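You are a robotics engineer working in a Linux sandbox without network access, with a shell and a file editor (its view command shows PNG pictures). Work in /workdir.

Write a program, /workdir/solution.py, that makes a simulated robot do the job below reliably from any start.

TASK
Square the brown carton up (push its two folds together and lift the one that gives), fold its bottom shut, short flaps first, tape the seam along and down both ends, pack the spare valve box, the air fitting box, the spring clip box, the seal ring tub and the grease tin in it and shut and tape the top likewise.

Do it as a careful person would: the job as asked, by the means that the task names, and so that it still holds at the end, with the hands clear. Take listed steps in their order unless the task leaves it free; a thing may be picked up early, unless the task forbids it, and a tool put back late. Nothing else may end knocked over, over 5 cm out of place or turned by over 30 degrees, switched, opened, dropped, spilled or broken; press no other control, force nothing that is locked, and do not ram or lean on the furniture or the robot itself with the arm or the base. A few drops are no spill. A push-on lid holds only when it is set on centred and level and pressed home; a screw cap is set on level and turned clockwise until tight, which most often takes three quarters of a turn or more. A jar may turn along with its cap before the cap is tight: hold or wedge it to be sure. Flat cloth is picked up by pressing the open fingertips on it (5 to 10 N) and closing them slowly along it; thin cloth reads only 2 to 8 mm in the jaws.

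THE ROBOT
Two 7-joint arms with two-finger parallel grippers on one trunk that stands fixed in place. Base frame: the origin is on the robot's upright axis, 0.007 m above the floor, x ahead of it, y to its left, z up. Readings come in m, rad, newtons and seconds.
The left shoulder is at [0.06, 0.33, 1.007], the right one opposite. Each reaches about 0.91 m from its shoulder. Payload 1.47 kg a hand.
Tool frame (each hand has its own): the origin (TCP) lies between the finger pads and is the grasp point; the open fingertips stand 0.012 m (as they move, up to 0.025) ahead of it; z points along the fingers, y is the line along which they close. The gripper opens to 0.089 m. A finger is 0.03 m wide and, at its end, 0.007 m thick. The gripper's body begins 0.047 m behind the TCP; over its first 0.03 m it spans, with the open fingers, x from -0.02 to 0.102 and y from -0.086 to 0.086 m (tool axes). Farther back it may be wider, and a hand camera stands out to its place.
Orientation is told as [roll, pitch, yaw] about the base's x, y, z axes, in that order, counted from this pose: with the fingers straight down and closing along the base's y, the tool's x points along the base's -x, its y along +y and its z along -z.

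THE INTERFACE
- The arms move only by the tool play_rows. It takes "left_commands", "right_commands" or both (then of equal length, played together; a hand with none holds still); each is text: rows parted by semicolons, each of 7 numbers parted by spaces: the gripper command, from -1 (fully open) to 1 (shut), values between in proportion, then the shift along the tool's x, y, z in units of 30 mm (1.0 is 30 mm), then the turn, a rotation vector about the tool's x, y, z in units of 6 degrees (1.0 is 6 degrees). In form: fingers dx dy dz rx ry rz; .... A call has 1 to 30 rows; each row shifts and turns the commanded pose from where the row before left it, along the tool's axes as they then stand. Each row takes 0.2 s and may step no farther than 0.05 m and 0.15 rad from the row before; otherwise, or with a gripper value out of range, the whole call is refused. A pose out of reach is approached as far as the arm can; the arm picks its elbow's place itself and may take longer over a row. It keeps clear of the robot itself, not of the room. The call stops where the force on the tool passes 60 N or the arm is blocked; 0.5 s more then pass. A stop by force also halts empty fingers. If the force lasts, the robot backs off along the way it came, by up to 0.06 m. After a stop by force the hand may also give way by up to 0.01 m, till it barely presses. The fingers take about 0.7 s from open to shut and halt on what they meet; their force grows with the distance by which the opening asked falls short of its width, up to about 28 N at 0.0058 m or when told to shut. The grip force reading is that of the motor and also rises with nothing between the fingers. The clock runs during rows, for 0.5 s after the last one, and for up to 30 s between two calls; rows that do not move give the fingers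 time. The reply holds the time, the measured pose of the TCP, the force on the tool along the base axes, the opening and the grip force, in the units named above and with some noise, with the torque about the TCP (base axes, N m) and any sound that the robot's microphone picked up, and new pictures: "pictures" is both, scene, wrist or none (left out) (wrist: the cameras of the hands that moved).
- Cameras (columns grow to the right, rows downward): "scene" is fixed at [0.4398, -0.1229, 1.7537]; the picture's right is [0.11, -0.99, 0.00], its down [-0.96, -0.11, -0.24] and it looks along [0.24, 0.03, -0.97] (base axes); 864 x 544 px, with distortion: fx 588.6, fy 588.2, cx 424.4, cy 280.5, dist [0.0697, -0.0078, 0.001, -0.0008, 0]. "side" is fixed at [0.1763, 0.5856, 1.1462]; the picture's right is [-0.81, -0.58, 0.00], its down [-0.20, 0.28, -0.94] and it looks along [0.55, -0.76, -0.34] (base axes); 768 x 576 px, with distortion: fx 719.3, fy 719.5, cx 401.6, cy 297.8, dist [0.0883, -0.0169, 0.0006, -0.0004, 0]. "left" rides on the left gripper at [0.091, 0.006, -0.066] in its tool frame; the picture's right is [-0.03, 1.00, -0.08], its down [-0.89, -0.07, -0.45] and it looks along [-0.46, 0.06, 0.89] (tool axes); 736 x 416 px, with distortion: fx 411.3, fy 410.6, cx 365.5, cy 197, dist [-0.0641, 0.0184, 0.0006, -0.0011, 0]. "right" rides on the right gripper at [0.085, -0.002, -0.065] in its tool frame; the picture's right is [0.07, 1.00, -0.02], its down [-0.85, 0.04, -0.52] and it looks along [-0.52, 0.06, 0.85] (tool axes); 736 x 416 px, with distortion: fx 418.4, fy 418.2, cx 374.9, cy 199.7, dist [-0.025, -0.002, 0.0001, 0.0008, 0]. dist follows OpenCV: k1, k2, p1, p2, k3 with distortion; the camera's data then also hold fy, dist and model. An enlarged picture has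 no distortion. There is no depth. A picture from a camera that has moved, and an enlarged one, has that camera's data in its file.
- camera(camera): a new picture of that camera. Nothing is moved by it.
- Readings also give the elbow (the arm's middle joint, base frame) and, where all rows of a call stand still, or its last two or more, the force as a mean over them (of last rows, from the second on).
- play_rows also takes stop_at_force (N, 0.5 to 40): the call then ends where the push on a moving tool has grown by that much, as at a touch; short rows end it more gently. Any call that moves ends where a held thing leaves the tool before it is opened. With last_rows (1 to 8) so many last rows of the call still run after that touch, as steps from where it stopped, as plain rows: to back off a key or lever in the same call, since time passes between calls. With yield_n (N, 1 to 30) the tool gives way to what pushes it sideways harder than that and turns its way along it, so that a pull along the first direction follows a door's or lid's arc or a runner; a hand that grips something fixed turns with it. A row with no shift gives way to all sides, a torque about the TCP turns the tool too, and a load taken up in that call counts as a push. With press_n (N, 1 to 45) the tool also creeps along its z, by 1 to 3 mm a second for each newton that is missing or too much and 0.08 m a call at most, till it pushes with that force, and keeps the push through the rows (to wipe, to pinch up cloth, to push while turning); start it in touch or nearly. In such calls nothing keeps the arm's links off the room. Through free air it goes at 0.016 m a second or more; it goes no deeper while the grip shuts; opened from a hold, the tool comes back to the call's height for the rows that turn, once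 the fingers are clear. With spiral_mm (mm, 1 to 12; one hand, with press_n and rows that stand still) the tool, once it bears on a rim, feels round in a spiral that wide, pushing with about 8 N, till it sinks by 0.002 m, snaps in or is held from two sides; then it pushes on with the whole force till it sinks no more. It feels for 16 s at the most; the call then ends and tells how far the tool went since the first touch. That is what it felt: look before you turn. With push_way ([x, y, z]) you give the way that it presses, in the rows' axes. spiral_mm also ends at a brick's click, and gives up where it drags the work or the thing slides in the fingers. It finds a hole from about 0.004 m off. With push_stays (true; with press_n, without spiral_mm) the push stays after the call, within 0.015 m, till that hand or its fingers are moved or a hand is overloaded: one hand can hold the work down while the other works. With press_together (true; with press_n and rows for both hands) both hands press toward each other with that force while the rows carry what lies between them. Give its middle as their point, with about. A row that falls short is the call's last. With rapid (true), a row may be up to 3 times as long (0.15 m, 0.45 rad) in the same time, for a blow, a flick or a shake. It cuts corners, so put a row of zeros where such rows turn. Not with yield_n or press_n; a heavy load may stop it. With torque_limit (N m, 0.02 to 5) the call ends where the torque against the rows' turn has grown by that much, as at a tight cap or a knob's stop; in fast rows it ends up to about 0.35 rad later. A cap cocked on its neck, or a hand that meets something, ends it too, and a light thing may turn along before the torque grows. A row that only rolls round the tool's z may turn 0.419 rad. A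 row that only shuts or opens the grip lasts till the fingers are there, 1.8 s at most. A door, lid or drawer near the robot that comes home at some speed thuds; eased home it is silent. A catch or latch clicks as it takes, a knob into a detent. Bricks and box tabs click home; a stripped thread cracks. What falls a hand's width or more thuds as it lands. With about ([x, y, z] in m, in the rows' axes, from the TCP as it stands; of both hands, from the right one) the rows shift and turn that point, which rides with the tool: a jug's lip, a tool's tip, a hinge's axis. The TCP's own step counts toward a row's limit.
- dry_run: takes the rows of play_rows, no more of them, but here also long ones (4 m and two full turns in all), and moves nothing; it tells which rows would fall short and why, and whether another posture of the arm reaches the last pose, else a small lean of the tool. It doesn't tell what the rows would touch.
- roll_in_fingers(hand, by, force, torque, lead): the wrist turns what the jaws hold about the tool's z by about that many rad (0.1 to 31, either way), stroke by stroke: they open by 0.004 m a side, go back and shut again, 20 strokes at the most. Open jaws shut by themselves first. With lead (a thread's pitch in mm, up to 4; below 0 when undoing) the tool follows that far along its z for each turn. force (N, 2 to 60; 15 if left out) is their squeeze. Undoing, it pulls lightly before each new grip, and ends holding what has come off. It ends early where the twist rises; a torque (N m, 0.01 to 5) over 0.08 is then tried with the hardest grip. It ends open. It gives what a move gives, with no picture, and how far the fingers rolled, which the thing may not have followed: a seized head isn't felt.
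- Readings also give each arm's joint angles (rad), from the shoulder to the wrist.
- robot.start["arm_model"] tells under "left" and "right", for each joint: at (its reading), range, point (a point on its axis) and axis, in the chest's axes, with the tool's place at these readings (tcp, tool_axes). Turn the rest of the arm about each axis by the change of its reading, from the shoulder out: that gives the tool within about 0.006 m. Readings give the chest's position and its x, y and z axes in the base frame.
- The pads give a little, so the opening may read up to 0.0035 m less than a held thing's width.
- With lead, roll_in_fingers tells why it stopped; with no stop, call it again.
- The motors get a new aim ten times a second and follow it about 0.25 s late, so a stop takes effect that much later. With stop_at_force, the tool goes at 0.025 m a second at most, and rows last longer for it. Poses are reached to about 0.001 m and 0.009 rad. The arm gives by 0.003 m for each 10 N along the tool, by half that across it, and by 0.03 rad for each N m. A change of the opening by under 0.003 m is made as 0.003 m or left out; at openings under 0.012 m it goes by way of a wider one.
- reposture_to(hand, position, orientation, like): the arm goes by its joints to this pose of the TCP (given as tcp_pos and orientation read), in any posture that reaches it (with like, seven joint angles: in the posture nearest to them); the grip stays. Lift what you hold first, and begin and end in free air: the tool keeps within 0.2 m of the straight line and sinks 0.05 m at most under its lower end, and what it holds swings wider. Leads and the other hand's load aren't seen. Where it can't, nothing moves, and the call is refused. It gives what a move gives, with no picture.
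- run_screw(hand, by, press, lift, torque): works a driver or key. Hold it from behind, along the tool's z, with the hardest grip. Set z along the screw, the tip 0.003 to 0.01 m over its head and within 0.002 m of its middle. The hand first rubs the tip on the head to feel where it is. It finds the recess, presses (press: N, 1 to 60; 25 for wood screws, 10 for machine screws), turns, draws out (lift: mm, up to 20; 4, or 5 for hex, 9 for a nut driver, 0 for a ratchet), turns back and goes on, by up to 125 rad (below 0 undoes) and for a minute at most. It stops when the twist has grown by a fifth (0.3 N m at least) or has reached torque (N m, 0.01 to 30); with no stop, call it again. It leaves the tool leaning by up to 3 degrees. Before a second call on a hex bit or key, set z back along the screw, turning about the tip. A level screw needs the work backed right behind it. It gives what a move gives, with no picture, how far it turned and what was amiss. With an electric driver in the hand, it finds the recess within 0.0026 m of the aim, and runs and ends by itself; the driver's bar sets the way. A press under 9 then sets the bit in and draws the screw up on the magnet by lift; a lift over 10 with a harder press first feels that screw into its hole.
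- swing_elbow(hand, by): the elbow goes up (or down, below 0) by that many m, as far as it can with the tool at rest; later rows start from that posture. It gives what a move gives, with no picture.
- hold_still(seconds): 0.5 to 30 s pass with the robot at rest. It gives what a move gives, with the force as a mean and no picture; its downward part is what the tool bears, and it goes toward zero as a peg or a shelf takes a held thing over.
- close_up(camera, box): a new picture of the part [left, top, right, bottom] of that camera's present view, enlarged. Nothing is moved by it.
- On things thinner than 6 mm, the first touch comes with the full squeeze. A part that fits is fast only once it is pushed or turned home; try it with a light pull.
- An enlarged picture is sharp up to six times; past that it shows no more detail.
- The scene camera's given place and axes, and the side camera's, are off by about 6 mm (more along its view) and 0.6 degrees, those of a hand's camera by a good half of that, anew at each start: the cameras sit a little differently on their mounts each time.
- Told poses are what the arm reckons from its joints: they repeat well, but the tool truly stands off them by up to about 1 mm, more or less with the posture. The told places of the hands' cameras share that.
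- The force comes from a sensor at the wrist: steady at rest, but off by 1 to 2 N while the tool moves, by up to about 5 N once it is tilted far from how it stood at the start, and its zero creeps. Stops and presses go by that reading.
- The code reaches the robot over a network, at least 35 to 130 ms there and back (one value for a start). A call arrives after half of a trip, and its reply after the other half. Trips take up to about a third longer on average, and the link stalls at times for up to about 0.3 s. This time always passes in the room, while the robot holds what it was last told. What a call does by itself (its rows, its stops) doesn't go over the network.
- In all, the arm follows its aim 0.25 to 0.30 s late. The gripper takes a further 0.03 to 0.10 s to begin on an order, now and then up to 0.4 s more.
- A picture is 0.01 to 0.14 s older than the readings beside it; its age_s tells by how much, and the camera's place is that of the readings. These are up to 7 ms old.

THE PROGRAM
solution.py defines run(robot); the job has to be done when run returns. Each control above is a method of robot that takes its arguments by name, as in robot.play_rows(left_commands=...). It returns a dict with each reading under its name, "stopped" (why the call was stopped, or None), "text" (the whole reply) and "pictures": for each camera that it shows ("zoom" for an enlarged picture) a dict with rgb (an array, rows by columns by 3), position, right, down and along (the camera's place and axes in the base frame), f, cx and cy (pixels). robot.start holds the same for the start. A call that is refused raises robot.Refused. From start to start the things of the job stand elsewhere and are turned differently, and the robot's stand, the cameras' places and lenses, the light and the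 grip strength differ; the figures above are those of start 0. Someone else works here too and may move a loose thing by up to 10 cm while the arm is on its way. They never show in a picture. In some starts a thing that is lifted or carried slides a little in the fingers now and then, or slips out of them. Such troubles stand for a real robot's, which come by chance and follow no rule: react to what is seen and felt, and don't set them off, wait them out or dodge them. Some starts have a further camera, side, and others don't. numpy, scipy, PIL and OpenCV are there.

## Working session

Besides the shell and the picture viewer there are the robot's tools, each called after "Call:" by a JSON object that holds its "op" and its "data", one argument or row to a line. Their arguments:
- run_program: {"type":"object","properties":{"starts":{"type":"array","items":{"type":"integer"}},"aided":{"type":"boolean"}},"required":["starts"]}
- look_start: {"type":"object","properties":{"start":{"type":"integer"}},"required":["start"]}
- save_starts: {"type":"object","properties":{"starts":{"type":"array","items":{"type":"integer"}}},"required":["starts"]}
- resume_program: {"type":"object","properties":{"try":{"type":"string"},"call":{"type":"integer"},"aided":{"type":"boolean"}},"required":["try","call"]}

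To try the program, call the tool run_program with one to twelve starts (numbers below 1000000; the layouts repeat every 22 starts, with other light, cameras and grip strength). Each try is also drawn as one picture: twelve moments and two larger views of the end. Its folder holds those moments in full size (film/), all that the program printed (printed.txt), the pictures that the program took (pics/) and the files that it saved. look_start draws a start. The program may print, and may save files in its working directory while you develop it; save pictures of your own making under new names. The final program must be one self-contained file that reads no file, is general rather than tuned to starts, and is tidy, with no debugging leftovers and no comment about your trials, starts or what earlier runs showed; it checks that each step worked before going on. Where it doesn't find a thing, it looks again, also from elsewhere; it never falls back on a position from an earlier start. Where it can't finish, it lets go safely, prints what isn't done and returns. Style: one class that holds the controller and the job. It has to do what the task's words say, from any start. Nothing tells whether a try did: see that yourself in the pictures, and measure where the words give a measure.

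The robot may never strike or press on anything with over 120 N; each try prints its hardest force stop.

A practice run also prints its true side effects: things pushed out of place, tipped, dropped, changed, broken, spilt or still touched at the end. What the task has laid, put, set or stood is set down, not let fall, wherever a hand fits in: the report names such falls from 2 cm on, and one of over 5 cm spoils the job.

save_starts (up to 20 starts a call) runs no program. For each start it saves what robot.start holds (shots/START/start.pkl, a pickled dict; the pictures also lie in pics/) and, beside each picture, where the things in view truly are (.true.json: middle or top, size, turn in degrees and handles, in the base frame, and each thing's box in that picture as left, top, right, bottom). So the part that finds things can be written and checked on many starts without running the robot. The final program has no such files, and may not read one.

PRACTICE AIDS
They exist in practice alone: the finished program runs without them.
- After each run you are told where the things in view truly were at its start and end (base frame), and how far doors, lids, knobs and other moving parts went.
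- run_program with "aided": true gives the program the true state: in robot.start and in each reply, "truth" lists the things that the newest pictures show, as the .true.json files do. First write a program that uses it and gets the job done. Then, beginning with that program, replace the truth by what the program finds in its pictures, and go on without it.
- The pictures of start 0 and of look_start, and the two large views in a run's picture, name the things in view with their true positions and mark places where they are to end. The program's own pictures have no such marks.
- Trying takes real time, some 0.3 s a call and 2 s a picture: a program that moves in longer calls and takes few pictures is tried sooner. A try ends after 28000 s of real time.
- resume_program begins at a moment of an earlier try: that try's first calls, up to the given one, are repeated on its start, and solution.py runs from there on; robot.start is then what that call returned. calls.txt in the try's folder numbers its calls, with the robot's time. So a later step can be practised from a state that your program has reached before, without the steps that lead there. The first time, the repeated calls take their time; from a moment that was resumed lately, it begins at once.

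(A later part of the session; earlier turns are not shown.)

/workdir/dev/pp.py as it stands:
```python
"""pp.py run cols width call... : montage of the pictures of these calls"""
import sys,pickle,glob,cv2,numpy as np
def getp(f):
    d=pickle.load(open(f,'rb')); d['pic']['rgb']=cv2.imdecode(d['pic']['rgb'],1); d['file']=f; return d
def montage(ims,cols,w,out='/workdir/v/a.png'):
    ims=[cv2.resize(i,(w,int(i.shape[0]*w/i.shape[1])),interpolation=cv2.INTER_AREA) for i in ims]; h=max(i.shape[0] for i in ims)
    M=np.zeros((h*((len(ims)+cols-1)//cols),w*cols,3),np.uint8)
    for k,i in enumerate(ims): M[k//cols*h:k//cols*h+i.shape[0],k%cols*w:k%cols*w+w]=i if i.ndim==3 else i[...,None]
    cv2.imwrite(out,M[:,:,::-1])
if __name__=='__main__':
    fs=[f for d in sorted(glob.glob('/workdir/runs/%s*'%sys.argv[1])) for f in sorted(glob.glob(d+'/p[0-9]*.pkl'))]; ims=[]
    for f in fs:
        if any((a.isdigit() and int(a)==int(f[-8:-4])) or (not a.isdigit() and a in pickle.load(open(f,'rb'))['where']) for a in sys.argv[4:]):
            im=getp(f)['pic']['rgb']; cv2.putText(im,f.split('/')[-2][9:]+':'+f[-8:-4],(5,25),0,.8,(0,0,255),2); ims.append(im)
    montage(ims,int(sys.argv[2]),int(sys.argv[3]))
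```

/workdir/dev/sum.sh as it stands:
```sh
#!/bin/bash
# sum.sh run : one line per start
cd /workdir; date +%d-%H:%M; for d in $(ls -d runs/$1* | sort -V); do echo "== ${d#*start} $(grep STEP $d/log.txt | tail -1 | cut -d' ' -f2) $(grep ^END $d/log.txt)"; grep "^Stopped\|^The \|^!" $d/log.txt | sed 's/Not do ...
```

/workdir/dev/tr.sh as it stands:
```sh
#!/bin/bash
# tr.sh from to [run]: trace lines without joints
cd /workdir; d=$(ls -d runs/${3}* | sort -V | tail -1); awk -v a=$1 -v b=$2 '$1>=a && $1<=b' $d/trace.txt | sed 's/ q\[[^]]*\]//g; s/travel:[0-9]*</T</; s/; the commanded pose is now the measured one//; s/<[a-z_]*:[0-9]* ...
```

Call:
{"op": "run_program", "data": {
  "starts": [195,196,197,198,199,200,201,202,203,204,205,206]
}}

```text
start 195: the program ran to its end; ended at 884 s after 470 calls; force stops 0; side effects: none; picture: runs/067_start195/film.png
truly, at the start (base frame, m): brown carton middle [0.682, -0.193, 0.764], turned -80.0 degrees; spare valve box middle [0.714, 0.118, 0.78], turned 176.0 degrees; brown carton inside top [0.639, -0.201, 0.851], turned -80.0 degrees; air fitting box middle [0.825, 0.074, 0.778], turned -5.0 degrees; spring clip box middle [0.603, 0.19, 0.776], turned 164.0 degrees; seal ring tub middle [0.546, 0.092, 0.783], turned -87.0 degrees; grease tin middle [0.714, 0.199, 0.777], turned 174.0 degrees; brown carton left bottom flap middle [0.588, -0.175, 0.771], turned to 0.0 degrees (shut 90.0, open 0.0); brown carton front bottom flap middle [0.59, -0.21, 0.764], turned to 0.0 degrees (shut 90.0, open 0.0); brown carton back bottom flap middle [0.621, -0.377, 0.774], turned to 0.0 degrees (shut 90.0, open 0.0); brown carton left wall middle [0.676, -0.158, 0.771], turned to 2.0 degrees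 (shut 90.0, open 0.0); brown carton right bottom flap middle [0.631, -0.411, 0.767], turned to -0.0 degrees (shut 90.0, open 0.0)
truly, at the end (base frame, m): brown carton middle [0.69, 0.026, 0.814], turned -30.0 degrees; spare valve box middle [0.567, -0.077, 0.787], turned 150.0 degrees; brown carton inside top [0.646, -0.049, 0.77], turned -30.0 degrees; air fitting box middle [0.72, -0.055, 0.785], turned 4.0 degrees; spring clip box middle [0.658, -0.128, 0.783], turned 153.0 degrees; seal ring tub middle [0.643, -0.038, 0.786], turned -14.0 degrees; grease tin middle [0.591, 0.001, 0.784], turned 46.0 degrees
truly, parts that move: brown carton left bottom flap turns from 90 (shut) to 0 (open) degrees: 0 at the start, 0 to 100.7 on the way, 89.7 at the end; brown carton front bottom flap turns from 90 (shut) to 0 (open) degrees: 0 at the start, 0 to 90.3 on the way, 90 at the end; brown carton back bottom flap turns from 90 (shut) to 0 (open) degrees: 0 at the start, 0 to 90.3 on the way, 90 at the end; brown carton left wall turns from 90 (shut) to 0 (open) degrees: 2 at the start, 2 to 103.1 on the way, 89.5 at the end; brown carton right bottom flap turns from 90 (shut) to 0 (open) degrees: -0 at the start, -0 to 95.6 on the way, 89.7 at the end; brown carton right wall turns from 90 (shut) to 0 (open) degrees: 2 at the start, 2 to 135 on the way, 89.5 at the end; brown carton back wall turns from 90 (shut) to 0 (open) degrees: 178 at the start, 45 to 178 on the way, 90.5 at the end; brown carton right top flap turns from 90 (shut) to 0 (open) degrees: -0 at the start, -0 to 95.4 on the way, 90 at the end

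start 196: the program ran to its end; ended at 881 s after 458 calls; force stops 0; side effects: none; picture: runs/067_start196/film.png
truly, at the start (base frame, m): brown carton middle [0.661, -0.097, 0.752], turned -77.0 degrees; spare valve box middle [0.495, 0.186, 0.768], turned 83.0 degrees; brown carton inside top [0.618, -0.107, 0.839], turned -77.0 degrees; air fitting box middle [0.606, 0.253, 0.766], turned 95.0 degrees; spring clip box middle [0.829, 0.031, 0.764], turned -156.0 degrees; seal ring tub middle [0.801, 0.139, 0.771], turned 74.0 degrees; grease tin middle [0.59, 0.105, 0.767], turned 146.0 degrees; brown carton left bottom flap middle [0.565, -0.083, 0.759], turned to 0.0 degrees (shut 90.0, open 0.0); brown carton front bottom flap middle [0.57, -0.118, 0.752], turned to -0.0 degrees (shut 90.0, open 0.0); brown carton back bottom flap middle [0.609, -0.283, 0.762], turned to 0.0 degrees (shut 90.0, open 0.0); brown carton left wall middle [0.653, -0.062, 0.759], turned to 2.0 degrees (shut 90.0, open 0.0); brown carton right bottom flap middle [0.621, -0.317, 0.755], turned to -0.0 degrees (shut 90.0, open 0.0); brown carton back wall middle [0.7, -0.262, 0.762], turned to 178.0 degrees (shut 90.0, open 0.0); brown carton right wall middle [0.708, -0.296, 0.755], turned to 2.0 degrees (shut 90.0, open 0.0); brown carton left top flap middle [0.74, -0.042, 0.759], turned to 0.0 degrees (shut 90.0, open 0.0); brown carton front top flap middle [0.752, -0.075, 0.752], turned to -0.0 degrees (shut 90.0, open 0.0)
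truly, at the end (base frame, m): brown carton middle [0.668, -0.012, 0.802], turned -31.0 degrees; spare valve box middle [0.54, -0.109, 0.775], turned 148.0 degrees; brown carton inside top [0.624, -0.087, 0.758], turned -31.0 degrees; air fitting box middle [0.693, -0.094, 0.773], turned -177.0 degrees; spring clip box middle [0.633, -0.163, 0.771], turned 153.0 degrees; seal ring tub middle [0.619, -0.074, 0.774], turned 104.0 degrees; grease tin middle [0.568, -0.036, 0.774], turned 105.0 degrees
truly, parts that move: brown carton left bottom flap turns from 90 (shut) to 0 (open) degrees: 0 at the start, 0 to 94 on the way, 89.7 at the end; brown carton front bottom flap turns from 90 (shut) to 0 (open) degrees: -0 at the start, -3.7 to 90.3 on the way, 90 at the end; brown carton back bottom flap turns from 90 (shut) to 0 (open) degrees: 0 at the start, -2.7 to 90.3 on the way, 90 at the end; brown carton left wall turns from 90 (shut) to 0 (open) degrees: 2 at the start, 2 to 109.7 on the way, 90.2 at the end; brown carton right bottom flap turns from 90 (shut) to 0 (open) degrees: -0 at the start, -0 to 94.4 on the way, 89.7 at the end; brown carton back wall turns from 90 (shut) to 0 (open) degrees: 178 at the start, 45.3 to 178 on the way, 89.8 at the end; brown carton right wall turns from 90 (shut) to 0 (open) degrees: 2 at the start, 2 to 134.7 on the way, 90.2 at the end; brown carton left top flap turns from 90 (shut) to 0 (open) degrees: 0 at the start, 0 to 100.4 on the way, 90 at the end

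start 197: the program ran to its end; ended at 861 s after 469 calls; force stops 0; side effects: none; picture: runs/067_start197/film.png
truly, at the start (base frame, m): brown carton middle [0.648, -0.148, 0.768], turned -73.0 degrees; spare valve box middle [0.602, 0.223, 0.784], turned -33.0 degrees; brown carton inside top [0.606, -0.161, 0.855], turned -73.0 degrees; air fitting box middle [0.606, 0.088, 0.782], turned -83.0 degrees; spring clip box middle [0.729, 0.058, 0.78], turned 135.0 degrees; seal ring tub middle [0.723, 0.229, 0.787], turned 143.0 degrees; grease tin middle [0.773, 0.165, 0.783], turned -178.0 degrees; brown carton left bottom flap middle [0.552, -0.141, 0.775], turned to 0.0 degrees (shut 90.0, open 0.0); brown carton front bottom flap middle [0.559, -0.175, 0.768], turned to 0.0 degrees (shut 90.0, open 0.0); brown carton back bottom flap middle [0.607, -0.338, 0.778], turned to 0.0 degrees (shut 90.0, open 0.0); brown carton left wall middle [0.638, -0.115, 0.775], turned to 2.0 degrees (shut 90.0, open 0.0); brown carton right bottom flap middle [0.621, -0.371, 0.771], turned to -0.0 degrees (shut 90.0, open 0.0); brown carton back wall middle [0.697, -0.311, 0.778], turned to 178.0 degrees (shut 90.0, open 0.0); brown carton right wall middle [0.707, -0.345, 0.771], turned to 2.0 degrees (shut 90.0, open 0.0); brown carton left top flap middle [0.725, -0.089, 0.775], turned to 0.0 degrees (shut 90.0, open 0.0); brown carton front top flap middle [0.738, -0.122, 0.768], turned to 0.0 degrees (shut 90.0, open 0.0)
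truly, at the end (base frame, m): brown carton middle [0.664, -0.014, 0.819], turned -30.0 degrees; spare valve box middle [0.54, -0.116, 0.791], turned -30.0 degrees; brown carton inside top [0.621, -0.089, 0.774], turned -30.0 degrees; air fitting box middle [0.695, -0.093, 0.789], turned 4.0 degrees; spring clip box middle [0.633, -0.166, 0.788], turned 153.0 degrees; seal ring tub middle [0.617, -0.077, 0.791], turned 153.0 degrees; grease tin middle [0.567, -0.041, 0.791], turned 130.0 degrees
truly, parts that move: brown carton left bottom flap turns from 90 (shut) to 0 (open) degrees: 0 at the start, 0 to 99.5 on the way, 89.7 at the end; brown carton front bottom flap turns from 90 (shut) to 0 (open) degrees: 0 at the start, -1.5 to 90.3 on the way, 90 at the end; brown carton back bottom flap turns from 90 (shut) to 0 (open) degrees: 0 at the start, 0 to 90.3 on the way, 90 at the end; brown carton left wall turns from 90 (shut) to 0 (open) degrees: 2 at the start, 2 to 135 on the way, 89.2 at the end; brown carton right bottom flap turns from 90 (shut) to 0 (open) degrees: -0 at the start, -0 to 96.2 on the way, 89.7 at the end; brown carton back wall turns from 90 (shut) to 0 (open) degrees: 178 at the start, 45 to 178 on the way, 90.8 at the end; brown carton right wall turns from 90 (shut) to 0 (open) degrees: 2 at the start, 2 to 135 on the way, 89.2 at the end; brown carton left top flap turns from 90 (shut) to 0 (open) degrees: 0 at the start, 0 to 99.8 on the way, 90 at the end

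start 198: the program ran to its end; ended at 862 s after 457 calls; force stops 0; side effects: none; picture: runs/067_start198/film.png
truly, at the start (base frame, m): brown carton middle [0.663, -0.14, 0.755], turned -93.0 degrees; spare valve box middle [0.867, 0.066, 0.772], turned 9.0 degrees; brown carton inside top [0.618, -0.138, 0.841], turned -93.0 degrees; air fitting box middle [0.684, 0.23, 0.77], turned -161.0 degrees; spring clip box middle [0.73, 0.094, 0.768], turned 33.0 degrees; seal ring tub middle [0.617, 0.053, 0.773], turned -44.0 degrees; grease tin middle [0.535, 0.214, 0.769], turned -116.0 degrees; brown carton front bottom flap middle [0.569, -0.135, 0.755], turned to 0.0 degrees (shut 90.0, open 0.0); brown carton left bottom flap middle [0.575, -0.1, 0.761], turned to 0.0 degrees (shut 90.0, open 0.0); brown carton back bottom flap middle [0.56, -0.305, 0.764], turned to 0.0 degrees (shut 90.0, open 0.0); brown carton right bottom flap middle [0.562, -0.34, 0.758], turned to -0.0 degrees (shut 90.0, open 0.0); brown carton left wall middle [0.664, -0.105, 0.761], turned to 2.0 degrees (shut 90.0, open 0.0); brown carton back wall middle [0.654, -0.31, 0.764], turned to 178.0 degrees (shut 90.0, open 0.0); brown carton left top flap middle [0.754, -0.11, 0.761], turned to 0.0 degrees (shut 90.0, open 0.0); brown carton front top flap middle [0.756, -0.145, 0.755], turned to 0.0 degrees (shut 90.0, open 0.0); brown carton back top flap middle [0.747, -0.315, 0.764], turned to 0.0 degrees (shut 90.0, open 0.0)
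truly, at the end (base frame, m): brown carton middle [0.662, -0.017, 0.805], turned -30.0 degrees; spare valve box middle [0.537, -0.116, 0.779], turned -30.0 degrees; brown carton inside top [0.619, -0.093, 0.761], turned -30.0 degrees; air fitting box middle [0.69, -0.095, 0.777], turned -176.0 degrees; spring clip box middle [0.632, -0.166, 0.775], turned -27.0 degrees; seal ring tub middle [0.612, -0.08, 0.777], turned 1.0 degrees; grease tin middle [0.563, -0.043, 0.776], turned -165.0 degrees
truly, parts that move: brown carton front bottom flap turns from 90 (shut) to 0 (open) degrees: 0 at the start, -0.9 to 90.3 on the way, 90 at the end; brown carton left bottom flap turns from 90 (shut) to 0 (open) degrees: 0 at the start, 0 to 99 on the way, 89.7 at the end; brown carton back bottom flap turns from 90 (shut) to 0 (open) degrees: 0 at the start, 0 to 90.3 on the way, 90 at the end; brown carton right bottom flap turns from 90 (shut) to 0 (open) degrees: -0 at the start, -0 to 95.8 on the way, 89.7 at the end; brown carton left wall turns from 90 (shut) to 0 (open) degrees: 2 at the start, 2 to 135 on the way, 89.2 at the end; brown carton back wall turns from 90 (shut) to 0 (open) degrees: 178 at the start, 45 to 178 on the way, 90.8 at the end; brown carton left top flap turns from 90 (shut) to 0 (open) degrees: 0 at the start, 0 to 99.8 on the way, 90 at the end; brown carton front top flap turns from 90 (shut) to 0 (open) degrees: 0 at the start, -1 to 90.3 on the way, 90.3 at the end

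start 199: the program ran to its end; ended at 907 s after 487 calls; force stops 0; side effects: none; picture: runs/067_start199/film.png
truly, at the start (base frame, m): brown carton middle [0.677, -0.207, 0.77], turned -86.0 degrees; spare valve box middle [0.874, 0.18, 0.786], turned -32.0 degrees; brown carton inside top [0.632, -0.21, 0.857], turned -86.0 degrees; air fitting box middle [0.596, 0.119, 0.784], turned 115.0 degrees; spring clip box middle [0.73, 0.128, 0.783], turned -167.0 degrees; seal ring tub middle [0.687, 0.294, 0.789], turned 78.0 degrees; grease tin middle [0.593, 0.012, 0.785], turned 86.0 degrees; brown carton left bottom flap middle [0.585, -0.178, 0.777], turned to 0.0 degrees (shut 90.0, open 0.0); brown carton front bottom flap middle [0.583, -0.213, 0.77], turned to -0.0 degrees (shut 90.0, open 0.0); brown carton back bottom flap middle [0.595, -0.382, 0.78], turned to 0.0 degrees (shut 90.0, open 0.0); brown carton left wall middle [0.674, -0.172, 0.777], turned to 2.0 degrees (shut 90.0, open 0.0); brown carton right bottom flap middle [0.601, -0.417, 0.773], turned to -0.0 degrees (shut 90.0, open 0.0); brown carton back wall middle [0.688, -0.376, 0.78], turned to 178.0 degrees (shut 90.0, open 0.0); brown carton right wall middle [0.691, -0.411, 0.773], turned to 2.0 degrees (shut 90.0, open 0.0)
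truly, at the end (base frame, m): brown carton middle [0.687, 0.045, 0.821], turned -27.0 degrees; spare valve box middle [0.568, -0.063, 0.793], turned -27.0 degrees; brown carton inside top [0.648, -0.032, 0.776], turned -27.0 degrees; air fitting box middle [0.723, -0.034, 0.792], turned -174.0 degrees; spring clip box middle [0.666, -0.111, 0.79], turned 156.0 degrees; seal ring tub middle [0.644, -0.021, 0.793], turned 100.0 degrees; grease tin middle [0.592, 0.013, 0.792], turned 57.0 degrees
truly, parts that move: brown carton left bottom flap turns from 90 (shut) to 0 (open) degrees: 0 at the start, 0 to 99 on the way, 89.7 at the end; brown carton front bottom flap turns from 90 (shut) to 0 (open) degrees: -0 at the start, -0.5 to 90.3 on the way, 90 at the end; brown carton back bottom flap turns from 90 (shut) to 0 (open) degrees: 0 at the start, 0 to 90.3 on the way, 90 at the end; brown carton left wall turns from 90 (shut) to 0 (open) degrees: 2 at the start, 2 to 109.3 on the way, 88.5 at the end; brown carton right bottom flap turns from 90 (shut) to 0 (open) degrees: -0 at the start, -0 to 96.7 on the way, 89.7 at the end; brown carton back wall turns from 90 (shut) to 0 (open) degrees: 178 at the start, 45 to 178 on the way, 91.5 at the end; brown carton right wall turns from 90 (shut) to 0 (open) degrees: 2 at the start, 2 to 135 on the way, 88.5 at the end; brown carton right top flap turns from 90 (shut) to 0 (open) degrees: -0 at the start, -0 to 97.7 on the way, 90 at the end

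start 200: the program ran to its end; ended at 1045 s after 557 calls; force stops 0; side effects: none; picture: runs/067_start200/film.png
truly, at the start (base frame, m): brown carton middle [0.66, -0.237, 0.765], turned -94.0 degrees; spare valve box middle [0.551, 0.01, 0.783], turned -131.0 degrees; brown carton inside top [0.615, -0.234, 0.852], turned -94.0 degrees; air fitting box middle [0.663, -0.015, 0.781], turned -88.0 degrees; spring clip box middle [0.615, 0.2, 0.779], turned 6.0 degrees; seal ring tub middle [0.836, -0.066, 0.783], turned -170.0 degrees; grease tin middle [0.792, 0.031, 0.78], turned 94.0 degrees; brown carton back bottom flap middle [0.555, -0.4, 0.775], turned to 0.0 degrees (shut 90.0, open 0.0); brown carton right bottom flap middle [0.556, -0.435, 0.768], turned to -0.0 degrees (shut 90.0, open 0.0); brown carton front bottom flap middle [0.566, -0.23, 0.765], turned to -0.0 degrees (shut 90.0, open 0.0); brown carton left bottom flap middle [0.573, -0.196, 0.772], turned to 0.0 degrees (shut 90.0, open 0.0); brown carton back wall middle [0.648, -0.406, 0.775], turned to 178.0 degrees (shut 90.0, open 0.0); brown carton right wall middle [0.646, -0.442, 0.768], turned to 2.0 degrees (shut 90.0, open 0.0); brown carton left wall middle [0.662, -0.202, 0.772], turned to 2.0 degrees (shut 90.0, open 0.0); brown carton back top flap middle [0.742, -0.413, 0.775], turned to 0.0 degrees (shut 90.0, open 0.0); brown carton right top flap middle [0.736, -0.448, 0.768], turned to -0.0 degrees (shut 90.0, open 0.0)
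truly, at the end (base frame, m): brown carton middle [0.663, -0.025, 0.816], turned -31.0 degrees
truly, parts that move: brown carton back bottom flap turns from 90 (shut) to 0 (open) degrees: 0 at the start, 0 to 90.3 on the way, 90 at the end; brown carton right bottom flap turns from 90 (shut) to 0 (open) degrees: -0 at the start, -0 to 95.8 on the way, 89.7 at the end; brown carton front bottom flap turns from 90 (shut) to 0 (open) degrees: -0 at the start, -0.9 to 90.3 on the way, 90 at the end; brown carton left bottom flap turns from 90 (shut) to 0 (open) degrees: 0 at the start, 0 to 103.4 on the way, 89.7 at the end; brown carton back wall turns from 90 (shut) to 0 (open) degrees: 178 at the start, 45 to 178 on the way, 91.2 at the end; brown carton right wall turns from 90 (shut) to 0 (open) degrees: 2 at the start, 2 to 135 on the way, 88.8 at the end; brown carton left wall turns from 90 (shut) to 0 (open) degrees: 2 at the start, 2 to 135 on the way, 88.8 at the end; brown carton back top flap turns from 90 (shut) to 0 (open) degrees: 0 at the start, 0 to 90.3 on the way, 90.2 at the end

start 201: the program ran to its end; ended at 976 s after 535 calls; force stops 0; side effects: none; picture: runs/067_start201/film.png
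truly, at the start (base frame, m): brown carton middle [0.604, -0.178, 0.767], turned -80.0 degrees; spare valve box middle [0.744, 0.094, 0.784], turned 97.0 degrees; brown carton inside top [0.56, -0.186, 0.854], turned -80.0 degrees; air fitting box middle [0.654, 0.263, 0.782], turned 143.0 degrees; spring clip box middle [0.85, 0.013, 0.78], turned -87.0 degrees; seal ring tub middle [0.711, -0.014, 0.786], turned -29.0 degrees; grease tin middle [0.6, 0.112, 0.781], turned 72.0 degrees; brown carton front bottom flap middle [0.511, -0.195, 0.767], turned to 0.0 degrees (shut 90.0, open 0.0); brown carton left bottom flap middle [0.509, -0.16, 0.774], turned to 0.0 degrees (shut 90.0, open 0.0); brown carton back bottom flap middle [0.542, -0.362, 0.777], turned to 0.0 degrees (shut 90.0, open 0.0); brown carton right bottom flap middle [0.552, -0.396, 0.77], turned to -0.0 degrees (shut 90.0, open 0.0); brown carton left wall middle [0.597, -0.144, 0.774], turned to 2.0 degrees (shut 90.0, open 0.0); brown carton back wall middle [0.634, -0.346, 0.777], turned to 178.0 degrees (shut 90.0, open 0.0); brown carton left top flap middle [0.686, -0.128, 0.774], turned to 0.0 degrees (shut 90.0, open 0.0); brown carton front top flap middle [0.696, -0.162, 0.767], turned to 0.0 degrees (shut 90.0, open 0.0); brown carton back top flap middle [0.726, -0.329, 0.777], turned to 0.0 degrees (shut 90.0, open 0.0)
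truly, at the end (base frame, m): brown carton middle [0.693, 0.035, 0.818], turned -26.0 degrees; air fitting box middle [0.733, -0.032, 0.789], turned -174.0 degrees; grease tin middle [0.59, -0.003, 0.788], turned 41.0 degrees
truly, parts that move: brown carton front bottom flap turns from 90 (shut) to 0 (open) degrees: 0 at the start, -0.4 to 90.3 on the way, 90 at the end; brown carton left bottom flap turns from 90 (shut) to 0 (open) degrees: 0 at the start, 0 to 98.3 on the way, 89.7 at the end; brown carton back bottom flap turns from 90 (shut) to 0 (open) degrees: 0 at the start, 0 to 90.3 on the way, 90 at the end; brown carton right bottom flap turns from 90 (shut) to 0 (open) degrees: -0 at the start, -0 to 95.9 on the way, 89.7 at the end; brown carton left wall turns from 90 (shut) to 0 (open) degrees: 2 at the start, 2 to 134.8 on the way, 88.8 at the end; brown carton back wall turns from 90 (shut) to 0 (open) degrees: 178 at the start, 45.2 to 178 on the way, 91.2 at the end; brown carton left top flap turns from 90 (shut) to 0 (open) degrees: 0 at the start, 0 to 101.3 on the way, 90 at the end; brown carton front top flap turns from 90 (shut) to 0 (open) degrees: 0 at the start, -0.2 to 90.3 on the way, 90.3 at the end

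start 202: the program ran to its end; ended at 875 s after 468 calls; force stops 0; side effects: none; picture: runs/067_start202/film.png
truly, at the start (base frame, m): brown carton middle [0.672, -0.179, 0.763], turned -98.0 degrees; spare valve box middle [0.539, 0.059, 0.782], turned 22.0 degrees; brown carton inside top [0.628, -0.173, 0.85], turned -98.0 degrees; air fitting box middle [0.645, 0.209, 0.78], turned 169.0 degrees; spring clip box middle [0.764, 0.231, 0.778], turned 3.0 degrees; seal ring tub middle [0.82, 0.09, 0.78], turned 109.0 degrees; grease tin middle [0.827, 0.014, 0.777], turned -101.0 degrees; brown carton front bottom flap middle [0.579, -0.166, 0.763], turned to 0.0 degrees (shut 90.0, open 0.0); brown carton left bottom flap middle [0.588, -0.132, 0.77], turned to 0.0 degrees (shut 90.0, open 0.0); brown carton back bottom flap middle [0.555, -0.334, 0.773], turned to 0.0 degrees (shut 90.0, open 0.0); brown carton right bottom flap middle [0.554, -0.37, 0.766], turned to -0.0 degrees (shut 90.0, open 0.0); brown carton left wall middle [0.677, -0.145, 0.77], turned to 2.0 degrees (shut 90.0, open 0.0); brown carton back wall middle [0.648, -0.348, 0.773], turned to 178.0 degrees (shut 90.0, open 0.0)
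truly, at the end (base frame, m): brown carton middle [0.664, -0.016, 0.814], turned -30.0 degrees; spare valve box middle [0.542, -0.116, 0.789], turned -30.0 degrees; brown carton inside top [0.621, -0.092, 0.769], turned -30.0 degrees; air fitting box middle [0.695, -0.097, 0.787], turned -176.0 degrees; spring clip box middle [0.635, -0.167, 0.785], turned -27.0 degrees; seal ring tub middle [0.619, -0.083, 0.784], turned 142.0 degrees; grease tin middle [0.567, -0.045, 0.784], turned -126.0 degrees
truly, parts that move: brown carton front bottom flap turns from 90 (shut) to 0 (open) degrees: 0 at the start, -0.4 to 90.3 on the way, 90 at the end; brown carton left bottom flap turns from 90 (shut) to 0 (open) degrees: 0 at the start, 0 to 98 on the way, 89.7 at the end; brown carton back bottom flap turns from 90 (shut) to 0 (open) degrees: 0 at the start, 0 to 90.3 on the way, 90 at the end; brown carton right bottom flap turns from 90 (shut) to 0 (open) degrees: -0 at the start, -0 to 97 on the way, 89.7 at the end; brown carton left wall turns from 90 (shut) to 0 (open) degrees: 2 at the start, 2 to 135 on the way, 88.8 at the end; brown carton back wall turns from 90 (shut) to 0 (open) degrees: 178 at the start, 45 to 178 on the way, 91.2 at the end; brown carton right wall turns from 90 (shut) to 0 (open) degrees: 2 at the start, 2 to 109.5 on the way, 88.8 at the end; brown carton right top flap turns from 90 (shut) to 0 (open) degrees: -0 at the start, -0 to 95.7 on the way, 90 at the end

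start 203: the program ran to its end; ended at 870 s after 451 calls; force stops 0; side effects: none; picture: runs/067_start203/film.png
truly, at the start (base frame, m): brown carton middle [0.663, -0.175, 0.756], turned -91.0 degrees; spare valve box middle [0.772, 0.034, 0.773], turned -79.0 degrees; brown carton inside top [0.619, -0.174, 0.842], turned -91.0 degrees; air fitting box middle [0.633, 0.183, 0.771], turned 152.0 degrees; spring clip box middle [0.743, 0.247, 0.769], turned 14.0 degrees; seal ring tub middle [0.865, 0.065, 0.774], turned -72.0 degrees; grease tin middle [0.669, 0.041, 0.771], turned 139.0 degrees; brown carton front bottom flap middle [0.569, -0.173, 0.756], turned to 0.0 degrees (shut 90.0, open 0.0); brown carton left bottom flap middle [0.574, -0.138, 0.762], turned to 0.0 degrees (shut 90.0, open 0.0); brown carton back bottom flap middle [0.565, -0.343, 0.765], turned to 0.0 degrees (shut 90.0, open 0.0); brown carton right bottom flap middle [0.568, -0.378, 0.759], turned to -0.0 degrees (shut 90.0, open 0.0); brown carton left wall middle [0.664, -0.14, 0.762], turned to 2.0 degrees (shut 90.0, open 0.0); brown carton back wall middle [0.659, -0.345, 0.765], turned to 178.0 degrees (shut 90.0, open 0.0); brown carton right wall middle [0.658, -0.38, 0.759], turned to 2.0 degrees (shut 90.0, open 0.0); brown carton left top flap middle [0.754, -0.142, 0.762], turned to 0.0 degrees (shut 90.0, open 0.0); brown carton front top flap middle [0.757, -0.177, 0.756], turned to 0.0 degrees (shut 90.0, open 0.0)
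truly, at the end (base frame, m): brown carton middle [0.733, 0.025, 0.806], turned -30.0 degrees; spare valve box middle [0.611, -0.073, 0.78], turned -29.0 degrees; brown carton inside top [0.69, -0.05, 0.762], turned -30.0 degrees; air fitting box middle [0.762, -0.054, 0.778], turned -176.0 degrees; spring clip box middle [0.704, -0.125, 0.776], turned -26.0 degrees; seal ring tub middle [0.686, -0.037, 0.778], turned -39.0 degrees; grease tin middle [0.636, 0.0, 0.778], turned 102.0 degrees
truly, parts that move: brown carton front bottom flap turns from 90 (shut) to 0 (open) degrees: 0 at the start, -0.2 to 90.3 on the way, 90 at the end; brown carton left bottom flap turns from 90 (shut) to 0 (open) degrees: 0 at the start, 0 to 104.6 on the way, 89.7 at the end; brown carton back bottom flap turns from 90 (shut) to 0 (open) degrees: 0 at the start, 0 to 90.3 on the way, 90 at the end; brown carton right bottom flap turns from 90 (shut) to 0 (open) degrees: -0 at the start, -0 to 96 on the way, 89.7 at the end; brown carton left wall turns from 90 (shut) to 0 (open) degrees: 2 at the start, 2 to 109.3 on the way, 89.4 at the end; brown carton back wall turns from 90 (shut) to 0 (open) degrees: 178 at the start, 45.1 to 178 on the way, 90.6 at the end; brown carton right wall turns from 90 (shut) to 0 (open) degrees: 2 at the start, 2 to 134.9 on the way, 89.4 at the end; brown carton left top flap turns from 90 (shut) to 0 (open) degrees: 0 at the start, 0 to 101.5 on the way, 90 at the end

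start 204: the program ran to its end; ended at 950 s after 497 calls; force stops 0; side effects: none; picture: runs/067_start204/film.png
truly, at the start (base frame, m): brown carton middle [0.625, -0.194, 0.76], turned -90.0 degrees; spare valve box middle [0.842, 0.072, 0.777], turned 94.0 degrees; brown carton inside top [0.58, -0.194, 0.846], turned -90.0 degrees; air fitting box middle [0.707, 0.04, 0.775], turned -87.0 degrees; spring clip box middle [0.549, 0.004, 0.773], turned -69.0 degrees; seal ring tub middle [0.748, 0.195, 0.777], turned -81.0 degrees; grease tin middle [0.588, 0.253, 0.774], turned -77.0 degrees; brown carton left bottom flap middle [0.535, -0.16, 0.767], turned to 0.0 degrees (shut 90.0, open 0.0); brown carton front bottom flap middle [0.531, -0.195, 0.76], turned to 0.0 degrees (shut 90.0, open 0.0); brown carton back bottom flap middle [0.532, -0.365, 0.769], turned to 0.0 degrees (shut 90.0, open 0.0); brown carton right bottom flap middle [0.536, -0.4, 0.763], turned to -0.0 degrees (shut 90.0, open 0.0); brown carton left wall middle [0.625, -0.159, 0.767], turned to 2.0 degrees (shut 90.0, open 0.0); brown carton back wall middle [0.626, -0.364, 0.769], turned to 178.0 degrees (shut 90.0, open 0.0)
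truly, at the end (base frame, m): brown carton middle [0.66, -0.02, 0.81], turned -30.0 degrees; spare valve box middle [0.535, -0.119, 0.785], turned -30.0 degrees; air fitting box middle [0.692, -0.099, 0.782], turned 4.0 degrees; spring clip box middle [0.629, -0.169, 0.78], turned -27.0 degrees; seal ring tub middle [0.611, -0.085, 0.78], turned -57.0 degrees; grease tin middle [0.561, -0.045, 0.781], turned -132.0 degrees
truly, parts that move: brown carton left bottom flap turns from 90 (shut) to 0 (open) degrees: 0 at the start, 0 to 100.1 on the way, 89.7 at the end; brown carton front bottom flap turns from 90 (shut) to 0 (open) degrees: 0 at the start, -1.3 to 90.3 on the way, 90 at the end; brown carton back bottom flap turns from 90 (shut) to 0 (open) degrees: 0 at the start, 0 to 90.3 on the way, 90 at the end; brown carton right bottom flap turns from 90 (shut) to 0 (open) degrees: -0 at the start, -0 to 95 on the way, 89.7 at the end; brown carton left wall turns from 90 (shut) to 0 (open) degrees: 2 at the start, 2 to 134.8 on the way, 89.3 at the end; brown carton back wall turns from 90 (shut) to 0 (open) degrees: 178 at the start, 45.2 to 178 on the way, 90.7 at the end; brown carton right wall turns from 90 (shut) to 0 (open) degrees: 2 at the start, 2 to 92.7 on the way, 89.3 at the end; brown carton right top flap turns from 90 (shut) to 0 (open) degrees: -0 at the start, -0 to 94.5 on the way, 90 at the end

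start 205: the program ran to its end; ended at 1047 s after 544 calls; force stops 0; side effects: none; picture: runs/067_start205/film.png
truly, at the start (base frame, m): brown carton middle [0.712, -0.241, 0.765], turned -97.0 degrees; spare valve box middle [0.673, -0.025, 0.782], turned -178.0 degrees; brown carton inside top [0.668, -0.236, 0.852], turned -97.0 degrees; air fitting box middle [0.713, 0.207, 0.78], turned -108.0 degrees; spring clip box middle [0.542, 0.076, 0.778], turned 14.0 degrees; seal ring tub middle [0.535, -0.073, 0.784], turned -45.0 degrees; grease tin middle [0.806, 0.129, 0.78], turned -159.0 degrees; brown carton left bottom flap middle [0.627, -0.196, 0.772], turned to 0.0 degrees (shut 90.0, open 0.0); brown carton front bottom flap middle [0.619, -0.23, 0.765], turned to 0.0 degrees (shut 90.0, open 0.0)
truly, at the end (base frame, m): brown carton middle [0.663, -0.014, 0.816], turned -29.0 degrees; spare valve box middle [0.54, -0.116, 0.789], turned 151.0 degrees; air fitting box middle [0.693, -0.093, 0.787], turned -176.0 degrees; spring clip box middle [0.635, -0.165, 0.785], turned -26.0 degrees; seal ring tub middle [0.617, -0.079, 0.787], turned 13.0 degrees; grease tin middle [0.566, -0.041, 0.787], turned 152.0 degrees
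truly, parts that move: brown carton left bottom flap turns from 90 (shut) to 0 (open) degrees: 0 at the start, 0 to 99.3 on the way, 89.7 at the end; brown carton front bottom flap turns from 90 (shut) to 0 (open) degrees: 0 at the start, -1.8 to 90.3 on the way, 90 at the end; brown carton right bottom flap turns from 90 (shut) to 0 (open) degrees: -0 at the start, -0.1 to 96.2 on the way, 89.7 at the end; brown carton back bottom flap turns from 90 (shut) to 0 (open) degrees: 0 at the start, 0 to 90.3 on the way, 90 at the end; brown carton back wall turns from 90 (shut) to 0 (open) degrees: 178 at the start, 45.2 to 178 on the way, 90.8 at the end; brown carton right wall turns from 90 (shut) to 0 (open) degrees: 2 at the start, 2 to 102.2 on the way, 89.2 at the end; brown carton back top flap turns from 90 (shut) to 0 (open) degrees: 0 at the start, -0.2 to 90.3 on the way, 90.2 at the end; brown carton right top flap turns from 90 (shut) to 0 (open) degrees: -0 at the start, -0 to 95.8 on the way, 90 at the end

start 206: the program ran to its end; ended at 351 s after 183 calls; force stops 1, the hardest at 68 N; side effects: none; picture: runs/067_start206/film.png
truly, at the start (base frame, m): brown carton middle [0.677, -0.167, 0.768], turned -82.0 degrees; spare valve box middle [0.66, 0.074, 0.787], turned -39.0 degrees; brown carton inside top [0.633, -0.174, 0.855], turned -82.0 degrees; air fitting box middle [0.767, 0.262, 0.785], turned 75.0 degrees; spring clip box middle [0.629, 0.217, 0.783], turned 43.0 degrees; seal ring tub middle [0.82, 0.101, 0.786], turned 9.0 degrees; grease tin middle [0.565, -0.004, 0.783], turned -80.0 degrees; brown carton left bottom flap middle [0.583, -0.146, 0.775], turned to 0.0 degrees (shut 90.0, open 0.0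); brown carton front bottom flap middle [0.585, -0.181, 0.768], turned to 0.0 degrees (shut 90.0, open 0.0); brown carton back bottom flap middle [0.609, -0.349, 0.778], turned to 0.0 degrees (shut 90.0, open 0.0)
truly, at the end (base frame, m): brown carton middle [0.585, -0.168, 0.903], turned -31.0 degrees; spare valve box middle [0.715, 0.154, 0.787], turned -15.0 degrees; brown carton inside top [0.63, -0.094, 0.948], turned -31.0 degrees; air fitting box middle [0.728, 0.261, 0.785], turned 84.0 degrees; spring clip box middle [0.629, 0.217, 0.783], turned 43.0 degrees; seal ring tub middle [0.82, 0.101, 0.786], turned 9.0 degrees; grease tin middle [0.671, 0.321, 0.783], turned -17.0 degrees; brown carton back bottom flap middle [0.675, -0.018, 0.997], turned to -1.2 degrees (shut 90.0, open 0.0); brown carton left bottom flap middle [0.551, -0.046, 0.981], turned to 44.2 degrees (shut 90.0, open 0.0); brown carton front bottom flap middle [0.586, -0.167, 0.997], turned to 1.2 degrees (shut 90.0, open 0.0)
truly, parts that move: brown carton left bottom flap turns from 90 (shut) to 0 (open) degrees: 0 at the start, 0 to 76.6 on the way, 44.2 at the end; brown carton front bottom flap turns from 90 (shut) to 0 (open) degrees: 0 at the start, -7.9 to 2.7 on the way, 1.2 at the end; brown carton back bottom flap turns from 90 (shut) to 0 (open) degrees: 0 at the start, -7.2 to 0.4 on the way, -1.2 at the end; brown carton right bottom flap turns from 90 (shut) to 0 (open) degrees: -0 at the start, -0.1 to 77.9 on the way, 44.8 at the end; brown carton right wall turns from 90 (shut) to 0 (open) degrees: 2 at the start, 2 to 135 on the way, 90.4 at the end; brown carton back wall turns from 90 (shut) to 0 (open) degrees: 178 at the start, 45 to 178 on the way, 89.6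 at the end; brown carton right top flap turns from 90 (shut) to 0 (open) degrees: -0 at the start, -0 to -0 on the way, 0 at the end; brown carton back top flap turns from 90 (shut) to 0 (open) degrees: 0 at the start, 0 to 4.9 on the way, 4.9 at the end
```

```bash
cd /workdir && dev/sum.sh 067; grep -l "leant\|passed its" runs/067*/trace.txt; grep "tape False" runs/067*/log.txt; cat runs/067_start206/log.txt | cut -c1-200; dev/tr.sh 150 183 067_start206
```

```text
05-01:22
== 195 9 END 470 t 884
== 196 9 END 458 t 880
== 197 9 END 469 t 860
== 198 9 END 457 t 862
== 199 9 END 487 t 907
== 200 9 END 557 t 1045
! 438 what the right hand held has slipped out take_gun:1537<tape_seam:1736
! 456 what the right hand held has slipped out travel:538<lay_strip:1691<tape_seam:1737
== 201 9 END 535 t 976
! 147 what the left hand held has slipped out park:1203<put_aside:1110<rearrange:1083
! 425 what the left hand held has slipped out put_in:1803<pack_item:1771<pack:1757
== 202 9 END 468 t 875
== 203 9 END 451 t 870
== 204 9 END 497 t 950
! 64 the fingers do not get round the air fitting box pick:1168<put_aside:1109<rearrange:1083
! 315 what the left hand held has slipped out put_in:1805<pack_item:1771<pack:1757
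== 205 9 END 544 t 1047
! 196 what the right hand held has slipped out travel:538<lay_strip:1691<tape_seam:1737
! 285 what the right hand held has slipped out put_gun_back:1651<tape_seam:1738
== 206 3 
! 177 a move was stopped: stopped in row 16 (right hand): the force on the tool passed its limit fold_shut:1469
Stopped: a move was stopped: stopped in row 16 (right hand): the force on the tool passed its limit at 68 N (the readings are from after the stop); the commanded pose is 
runs/067_start206/trace.txt
STEP 0 get_bearings call 0 t 0
  37 sleeve 2.1 [677 -165] 97.6 share 0.94 {}
  44 gun ('[764 -550]', 55, 1)
  44 table 0.7669 [ 0.6271 -0.0804  0.7669] [(4, 0.488), (-86, -0.454)]
STEP 1 make_room call 44 t 64
STEP 2 stand_bottom_up call 85 t 131
  88 sleeve -0.4 [676 -167] 97.5 share 0.93 {}
  90 gun ('[763 -551]', 55, 1)
  104 sleeve -1.2 [657 -89] 84.3 share 0.91 {}
  106 gun ('[764 -550]', 55, 1)
  123 sleeve 31.3 [630 -85] 88.4 share 0.73 {}
  140 sleeve 94.1 [637 -82] 85.3 share 0.81 {}
  153 carton -3.0 moved [0.7 2.1] 0.1 share 0.86
  163 carton -8.0 moved [1.5 -13.7] -0.9 share 0.89
STEP 3 fold_shut call 163 t 311
! 177 a move was stopped: stopped in row 16 (right hand): the force on the tool passed its limit fold_shut:1469
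Stopped: a move was stopped: stopped in row 16 (right hand): the force on the tool passed its limit at 68 N (the readings are from after the stop); the commanded pose is now the measured one. Not done
150 288 T l p[520 240 1270] F[-0.6 2.5 0.2] o0.0/22 
151 292 T r p[577 -120 1287] F[0.0 0.4 -0.2] o0.0/22 
152 293 fingers:526 r p[578 -121 1287] F[-0.2 0.4 -0.3] o88.9/0 
153 293 look_at_carton:899 right
154 296 T r p[541 -78 1114] F[-0.3 0.2 0.3] o88.9/0 
155 297 fingers:526 r p[541 -78 1114] F[-0.1 0.3 0.2] o59.7/0 
156 299 turn_askew:1375<stand_bottom_up:1408 r p[541 -78 1024] F[-0.1 0.6 0.6] o59.7/0 
157 300 fingers:526 r p[541 -78 1024] F[0.1 0.8 0.3] o3.4/26 
158 305 turn_askew:1378<stand_bottom_up:1408 r p[584 -156 1024] F[-1.8 -1.5 2.4] o3.4/25 
159 306 fingers:526 r p[584 -156 1023] F[-0.2 0.1 0.4] o39.9/0 
160 307 turn_askew:1381<stand_bottom_up:1408 r p[585 -156 1114] F[-0.3 0.1 0.3] o39.9/0 
161 309 T r p[578 -120 1286] F[-0.2 0.6 0.2] o39.9/0 
162 311 fingers:526 r p[577 -120 1287] F[-0.3 0.6 0.2] o88.5/0 
163 311 look_at_carton:899 right
164 314 T<fold_shut:1452 r p[701 -167 1092] F[-0.2 0.6 0.2] o88.5/0 
165 315 fingers:526<fold_shut:1453 r p[701 -167 1091] F[0.0 0.5 -0.1] o88.5/0 
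166 317 T<fold_shut:1454 l p[473 -33 1092] F[-2.1 2.6 0.7] o0.0/23 
167 318 fingers:526<fold_shut:1455 l p[473 -32 1092] F[-2.2 2.9 0.3] o0.0/23 
168 319 fold_shut:1456 l p[472 -32 1022] F[-2.2 3.1 0.6] o0.0/22 r p[701 -167 1012] F[-0.3 0.3 0.3] o88.5/0 
169 324 fold_shut:1458 l p[538 -74 990] F[-17.0 14.9 29.8] o0.0/22 r p[624 -121 982] F[6.3 -6.7 27.4] o90.8/5 
170 326 fold_shut:1460 l p[491 -43 1118] F[-2.1 3.3 0.3] o0.0/23 r p[625 -119 981] F[7.0 -4.1 26.0] o90.8/5 
171 327 T<fold_shut:1461 l p[491 -43 1139] F[-2.3 2.8 0.4] o0.0/22 r p[625 -119 980] F[6.3 -4.1 26.0] o90.8/5 
172 330 fold_shut:1464 l p[607 21 1093] F[-0.9 1.2 0.4] o0.0/23 r p[624 -119 979] F[5.2 -3.6 26.1] o91.2/6 
173 334 fold_shut:1465 l p[574 -33 1031] F[-1.1 1.5 0.2] o0.0/23 r p[623 -119 978] F[4.7 -3.8 23.6] o91.2/6 
174 335 fold_shut:1466 r p[606 -131 1037] F[-0.6 0.7 -0.2] o88.5/0 stopped in row 4 (right hand): the held thing left the tool
175 336 fold_shut:1466 r p[602 -137 1073] F[-0.2 0.6 -0.1] o88.5/0 
176 338 fold_shut:1468 r p[604 -193 1082] F[-0.3 0.5 0.2] o0.0/21 
177 342 fold_shut:1469 r p[639 -146 1076] F[-2.1 -0.6 3.2] o0.0/23 stops so far: 1, the hardest at 68 N | stopped in row 16 (right hand): the force on the tool passed its limit at 68 N (the readings a
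178 342  scene
179 342  side
180 343 let_go:1870 r p[639 -146 1092] F[-0.3 0.5 0.4] o0.0/21 stops so far: 1, the hardest at 68 N
181 347 T r p[520 -470 1270] F[0.1 0.7 -0.2] o0.0/20 stops so far: 1, the hardest at 68 N
182 348 let_go:1870 l p[575 -32 1091] F[-1.2 1.5 0.3] o0.0/22 stops so far: 1, the hardest at 68 N
183 350 T l p[520 240 1270] F[-0.5 2.2 0.4] o0.0/23 stops so far: 1, the hardest at 68 N
```

```bash
cd /workdir && python3 dev/pp.py 067_start206 2 700 153 163 178 179; for d in runs/06[02367]_*; do echo -n "${d#*start}: "; awk '/^STEP 3/{print last; exit} /carton/{last=$0}' $d/log.txt; done | awk '{print $4, $1, $6,$7,$8,$10}' | sort -n | awk '{printf "%s | ", $0} END{print ""}'
```

```text
-22.8 155: [15.0 -10.1] -0.3 0.57 | -8.0 206: [1.5 -13.7] -0.9 0.89 | -7.6 193: [5.4 -5.6] 0.3 0.84 | -7.5 182: [7.8 -5.0] 0.6 0.88 | -7.3 201: [7.2 -5.8] 0.1 0.91 | -7.1 179: [6.2 -7.1] 0.7 0.85 | -7.0 162: [4.4 -5.1] 0.5 0.71 | -7.0 164: [6.0 -5.1] 0.5 0.87 | -6.9 177: [7.4 -5.2] 0.3 0.81 | -6.9 181: [5.1 -6.1] -0.2 0.85 | -6.9 190: [6.2 -6.2] -0.1 0.89 | -6.8 184: [9.4 -4.8] 0.4 0.88 | -6.8 202: [9.1 -5.3] 0.4 0.89 | -6.6 189: [10.9 -5.1] 0.3 0.87 | -6.6 200: [6.8 -4.5] -0.2 0.85 | -6.5 163: [9.2 -4.8] -0.5 0.87 | -6.4 198: [8.7 -4.3] -0.2 0.86 | -6.4 199: [4.4 -4.1] 0.1 0.84 | -6.2 154: [7.0 -4.2] 0.5 0.84 | -6.1 178: [5.6 -4.8] 0.0 0.86 | -5.7 179: [5.2 -6.0] 0.1 0.85 | -5.6 152: [5.0 -3.4] 0.5 0.90 | -5.5 176: [5.0 -2.0] 0.4 0.86 | -5.3 161: [5.6 -3.6] -0.5 0.88 | -5.3 167: [-10.5 -7.1] -0.3 0.69 | -5.2 192: [-4.1 -4.7] -0.1 0.71 | -5.2 194: [5.1 -4.0] -0.5 0.89 | -5.1 159: [6.9 -4.1] 0.5 0.87 | -4.4 205: [7.1 -3.8] 0.3 0.83 | -4.1 204: [5.0 -2.7] 0.1 0.86 | -4.0 153: [2.4 -1.7] 0.8 0.88 | -4.0 196: [5.6 -2.9] 0.2 0.88 | -3.7 165: [5.7 -3.1] -0.0 0.86 | -3.6 187: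 [0.7 -2.3] 0.1 0.89 | -3.6 197: [3.6 -2.5] -0.2 0.85 | -3.2 169: [3.7 -1.6] -0.1 0.84 | -3.0 174: [2.9 -2.0] -0.1 0.86 | -2.6 170: [2.5 -0.5] 0.3 0.88 | -2.4 203: [1.1 -3.7] 0.2 0.83 | -2.3 191: [0.1 -1.2] 0.2 0.89 | -2.2 185: [1.3 -3.0] 0.2 0.85 | -2.1 160: [0.7 -1.4] -0.0 0.87 | -2.1 180: [0.7 -1.6] 0.1 0.86 | -2.1 183: [1.1 -1.0] 0.3 0.84 | -2.1 188: [0.2 -0.4] 0.2 0.89 | -2.0 173: [-4.0 -3.9] -0.0 0.88 | -1.6 156: [0.9 -0.8] 0.5 0.87 | -1.1 166: [-1.5 0.2] 0.9 0.89 | -0.6 168: [0.3 -3.6] 0.3 0.87 | carton 157: moved [10.1 -7.3] share | carton 170: moved [6.8 -4.7] share | carton 174: moved [8.2 -4.0] share | carton 181: moved [6.8 -5.5] share | 0.1 172: [-1.9 -0.5] 0.2 0.87 | 0.6 186: [0.2 1.8] 0.4 0.86 | 1.2 195: [-2.5 0.6] 0.4 0.88 | 
```

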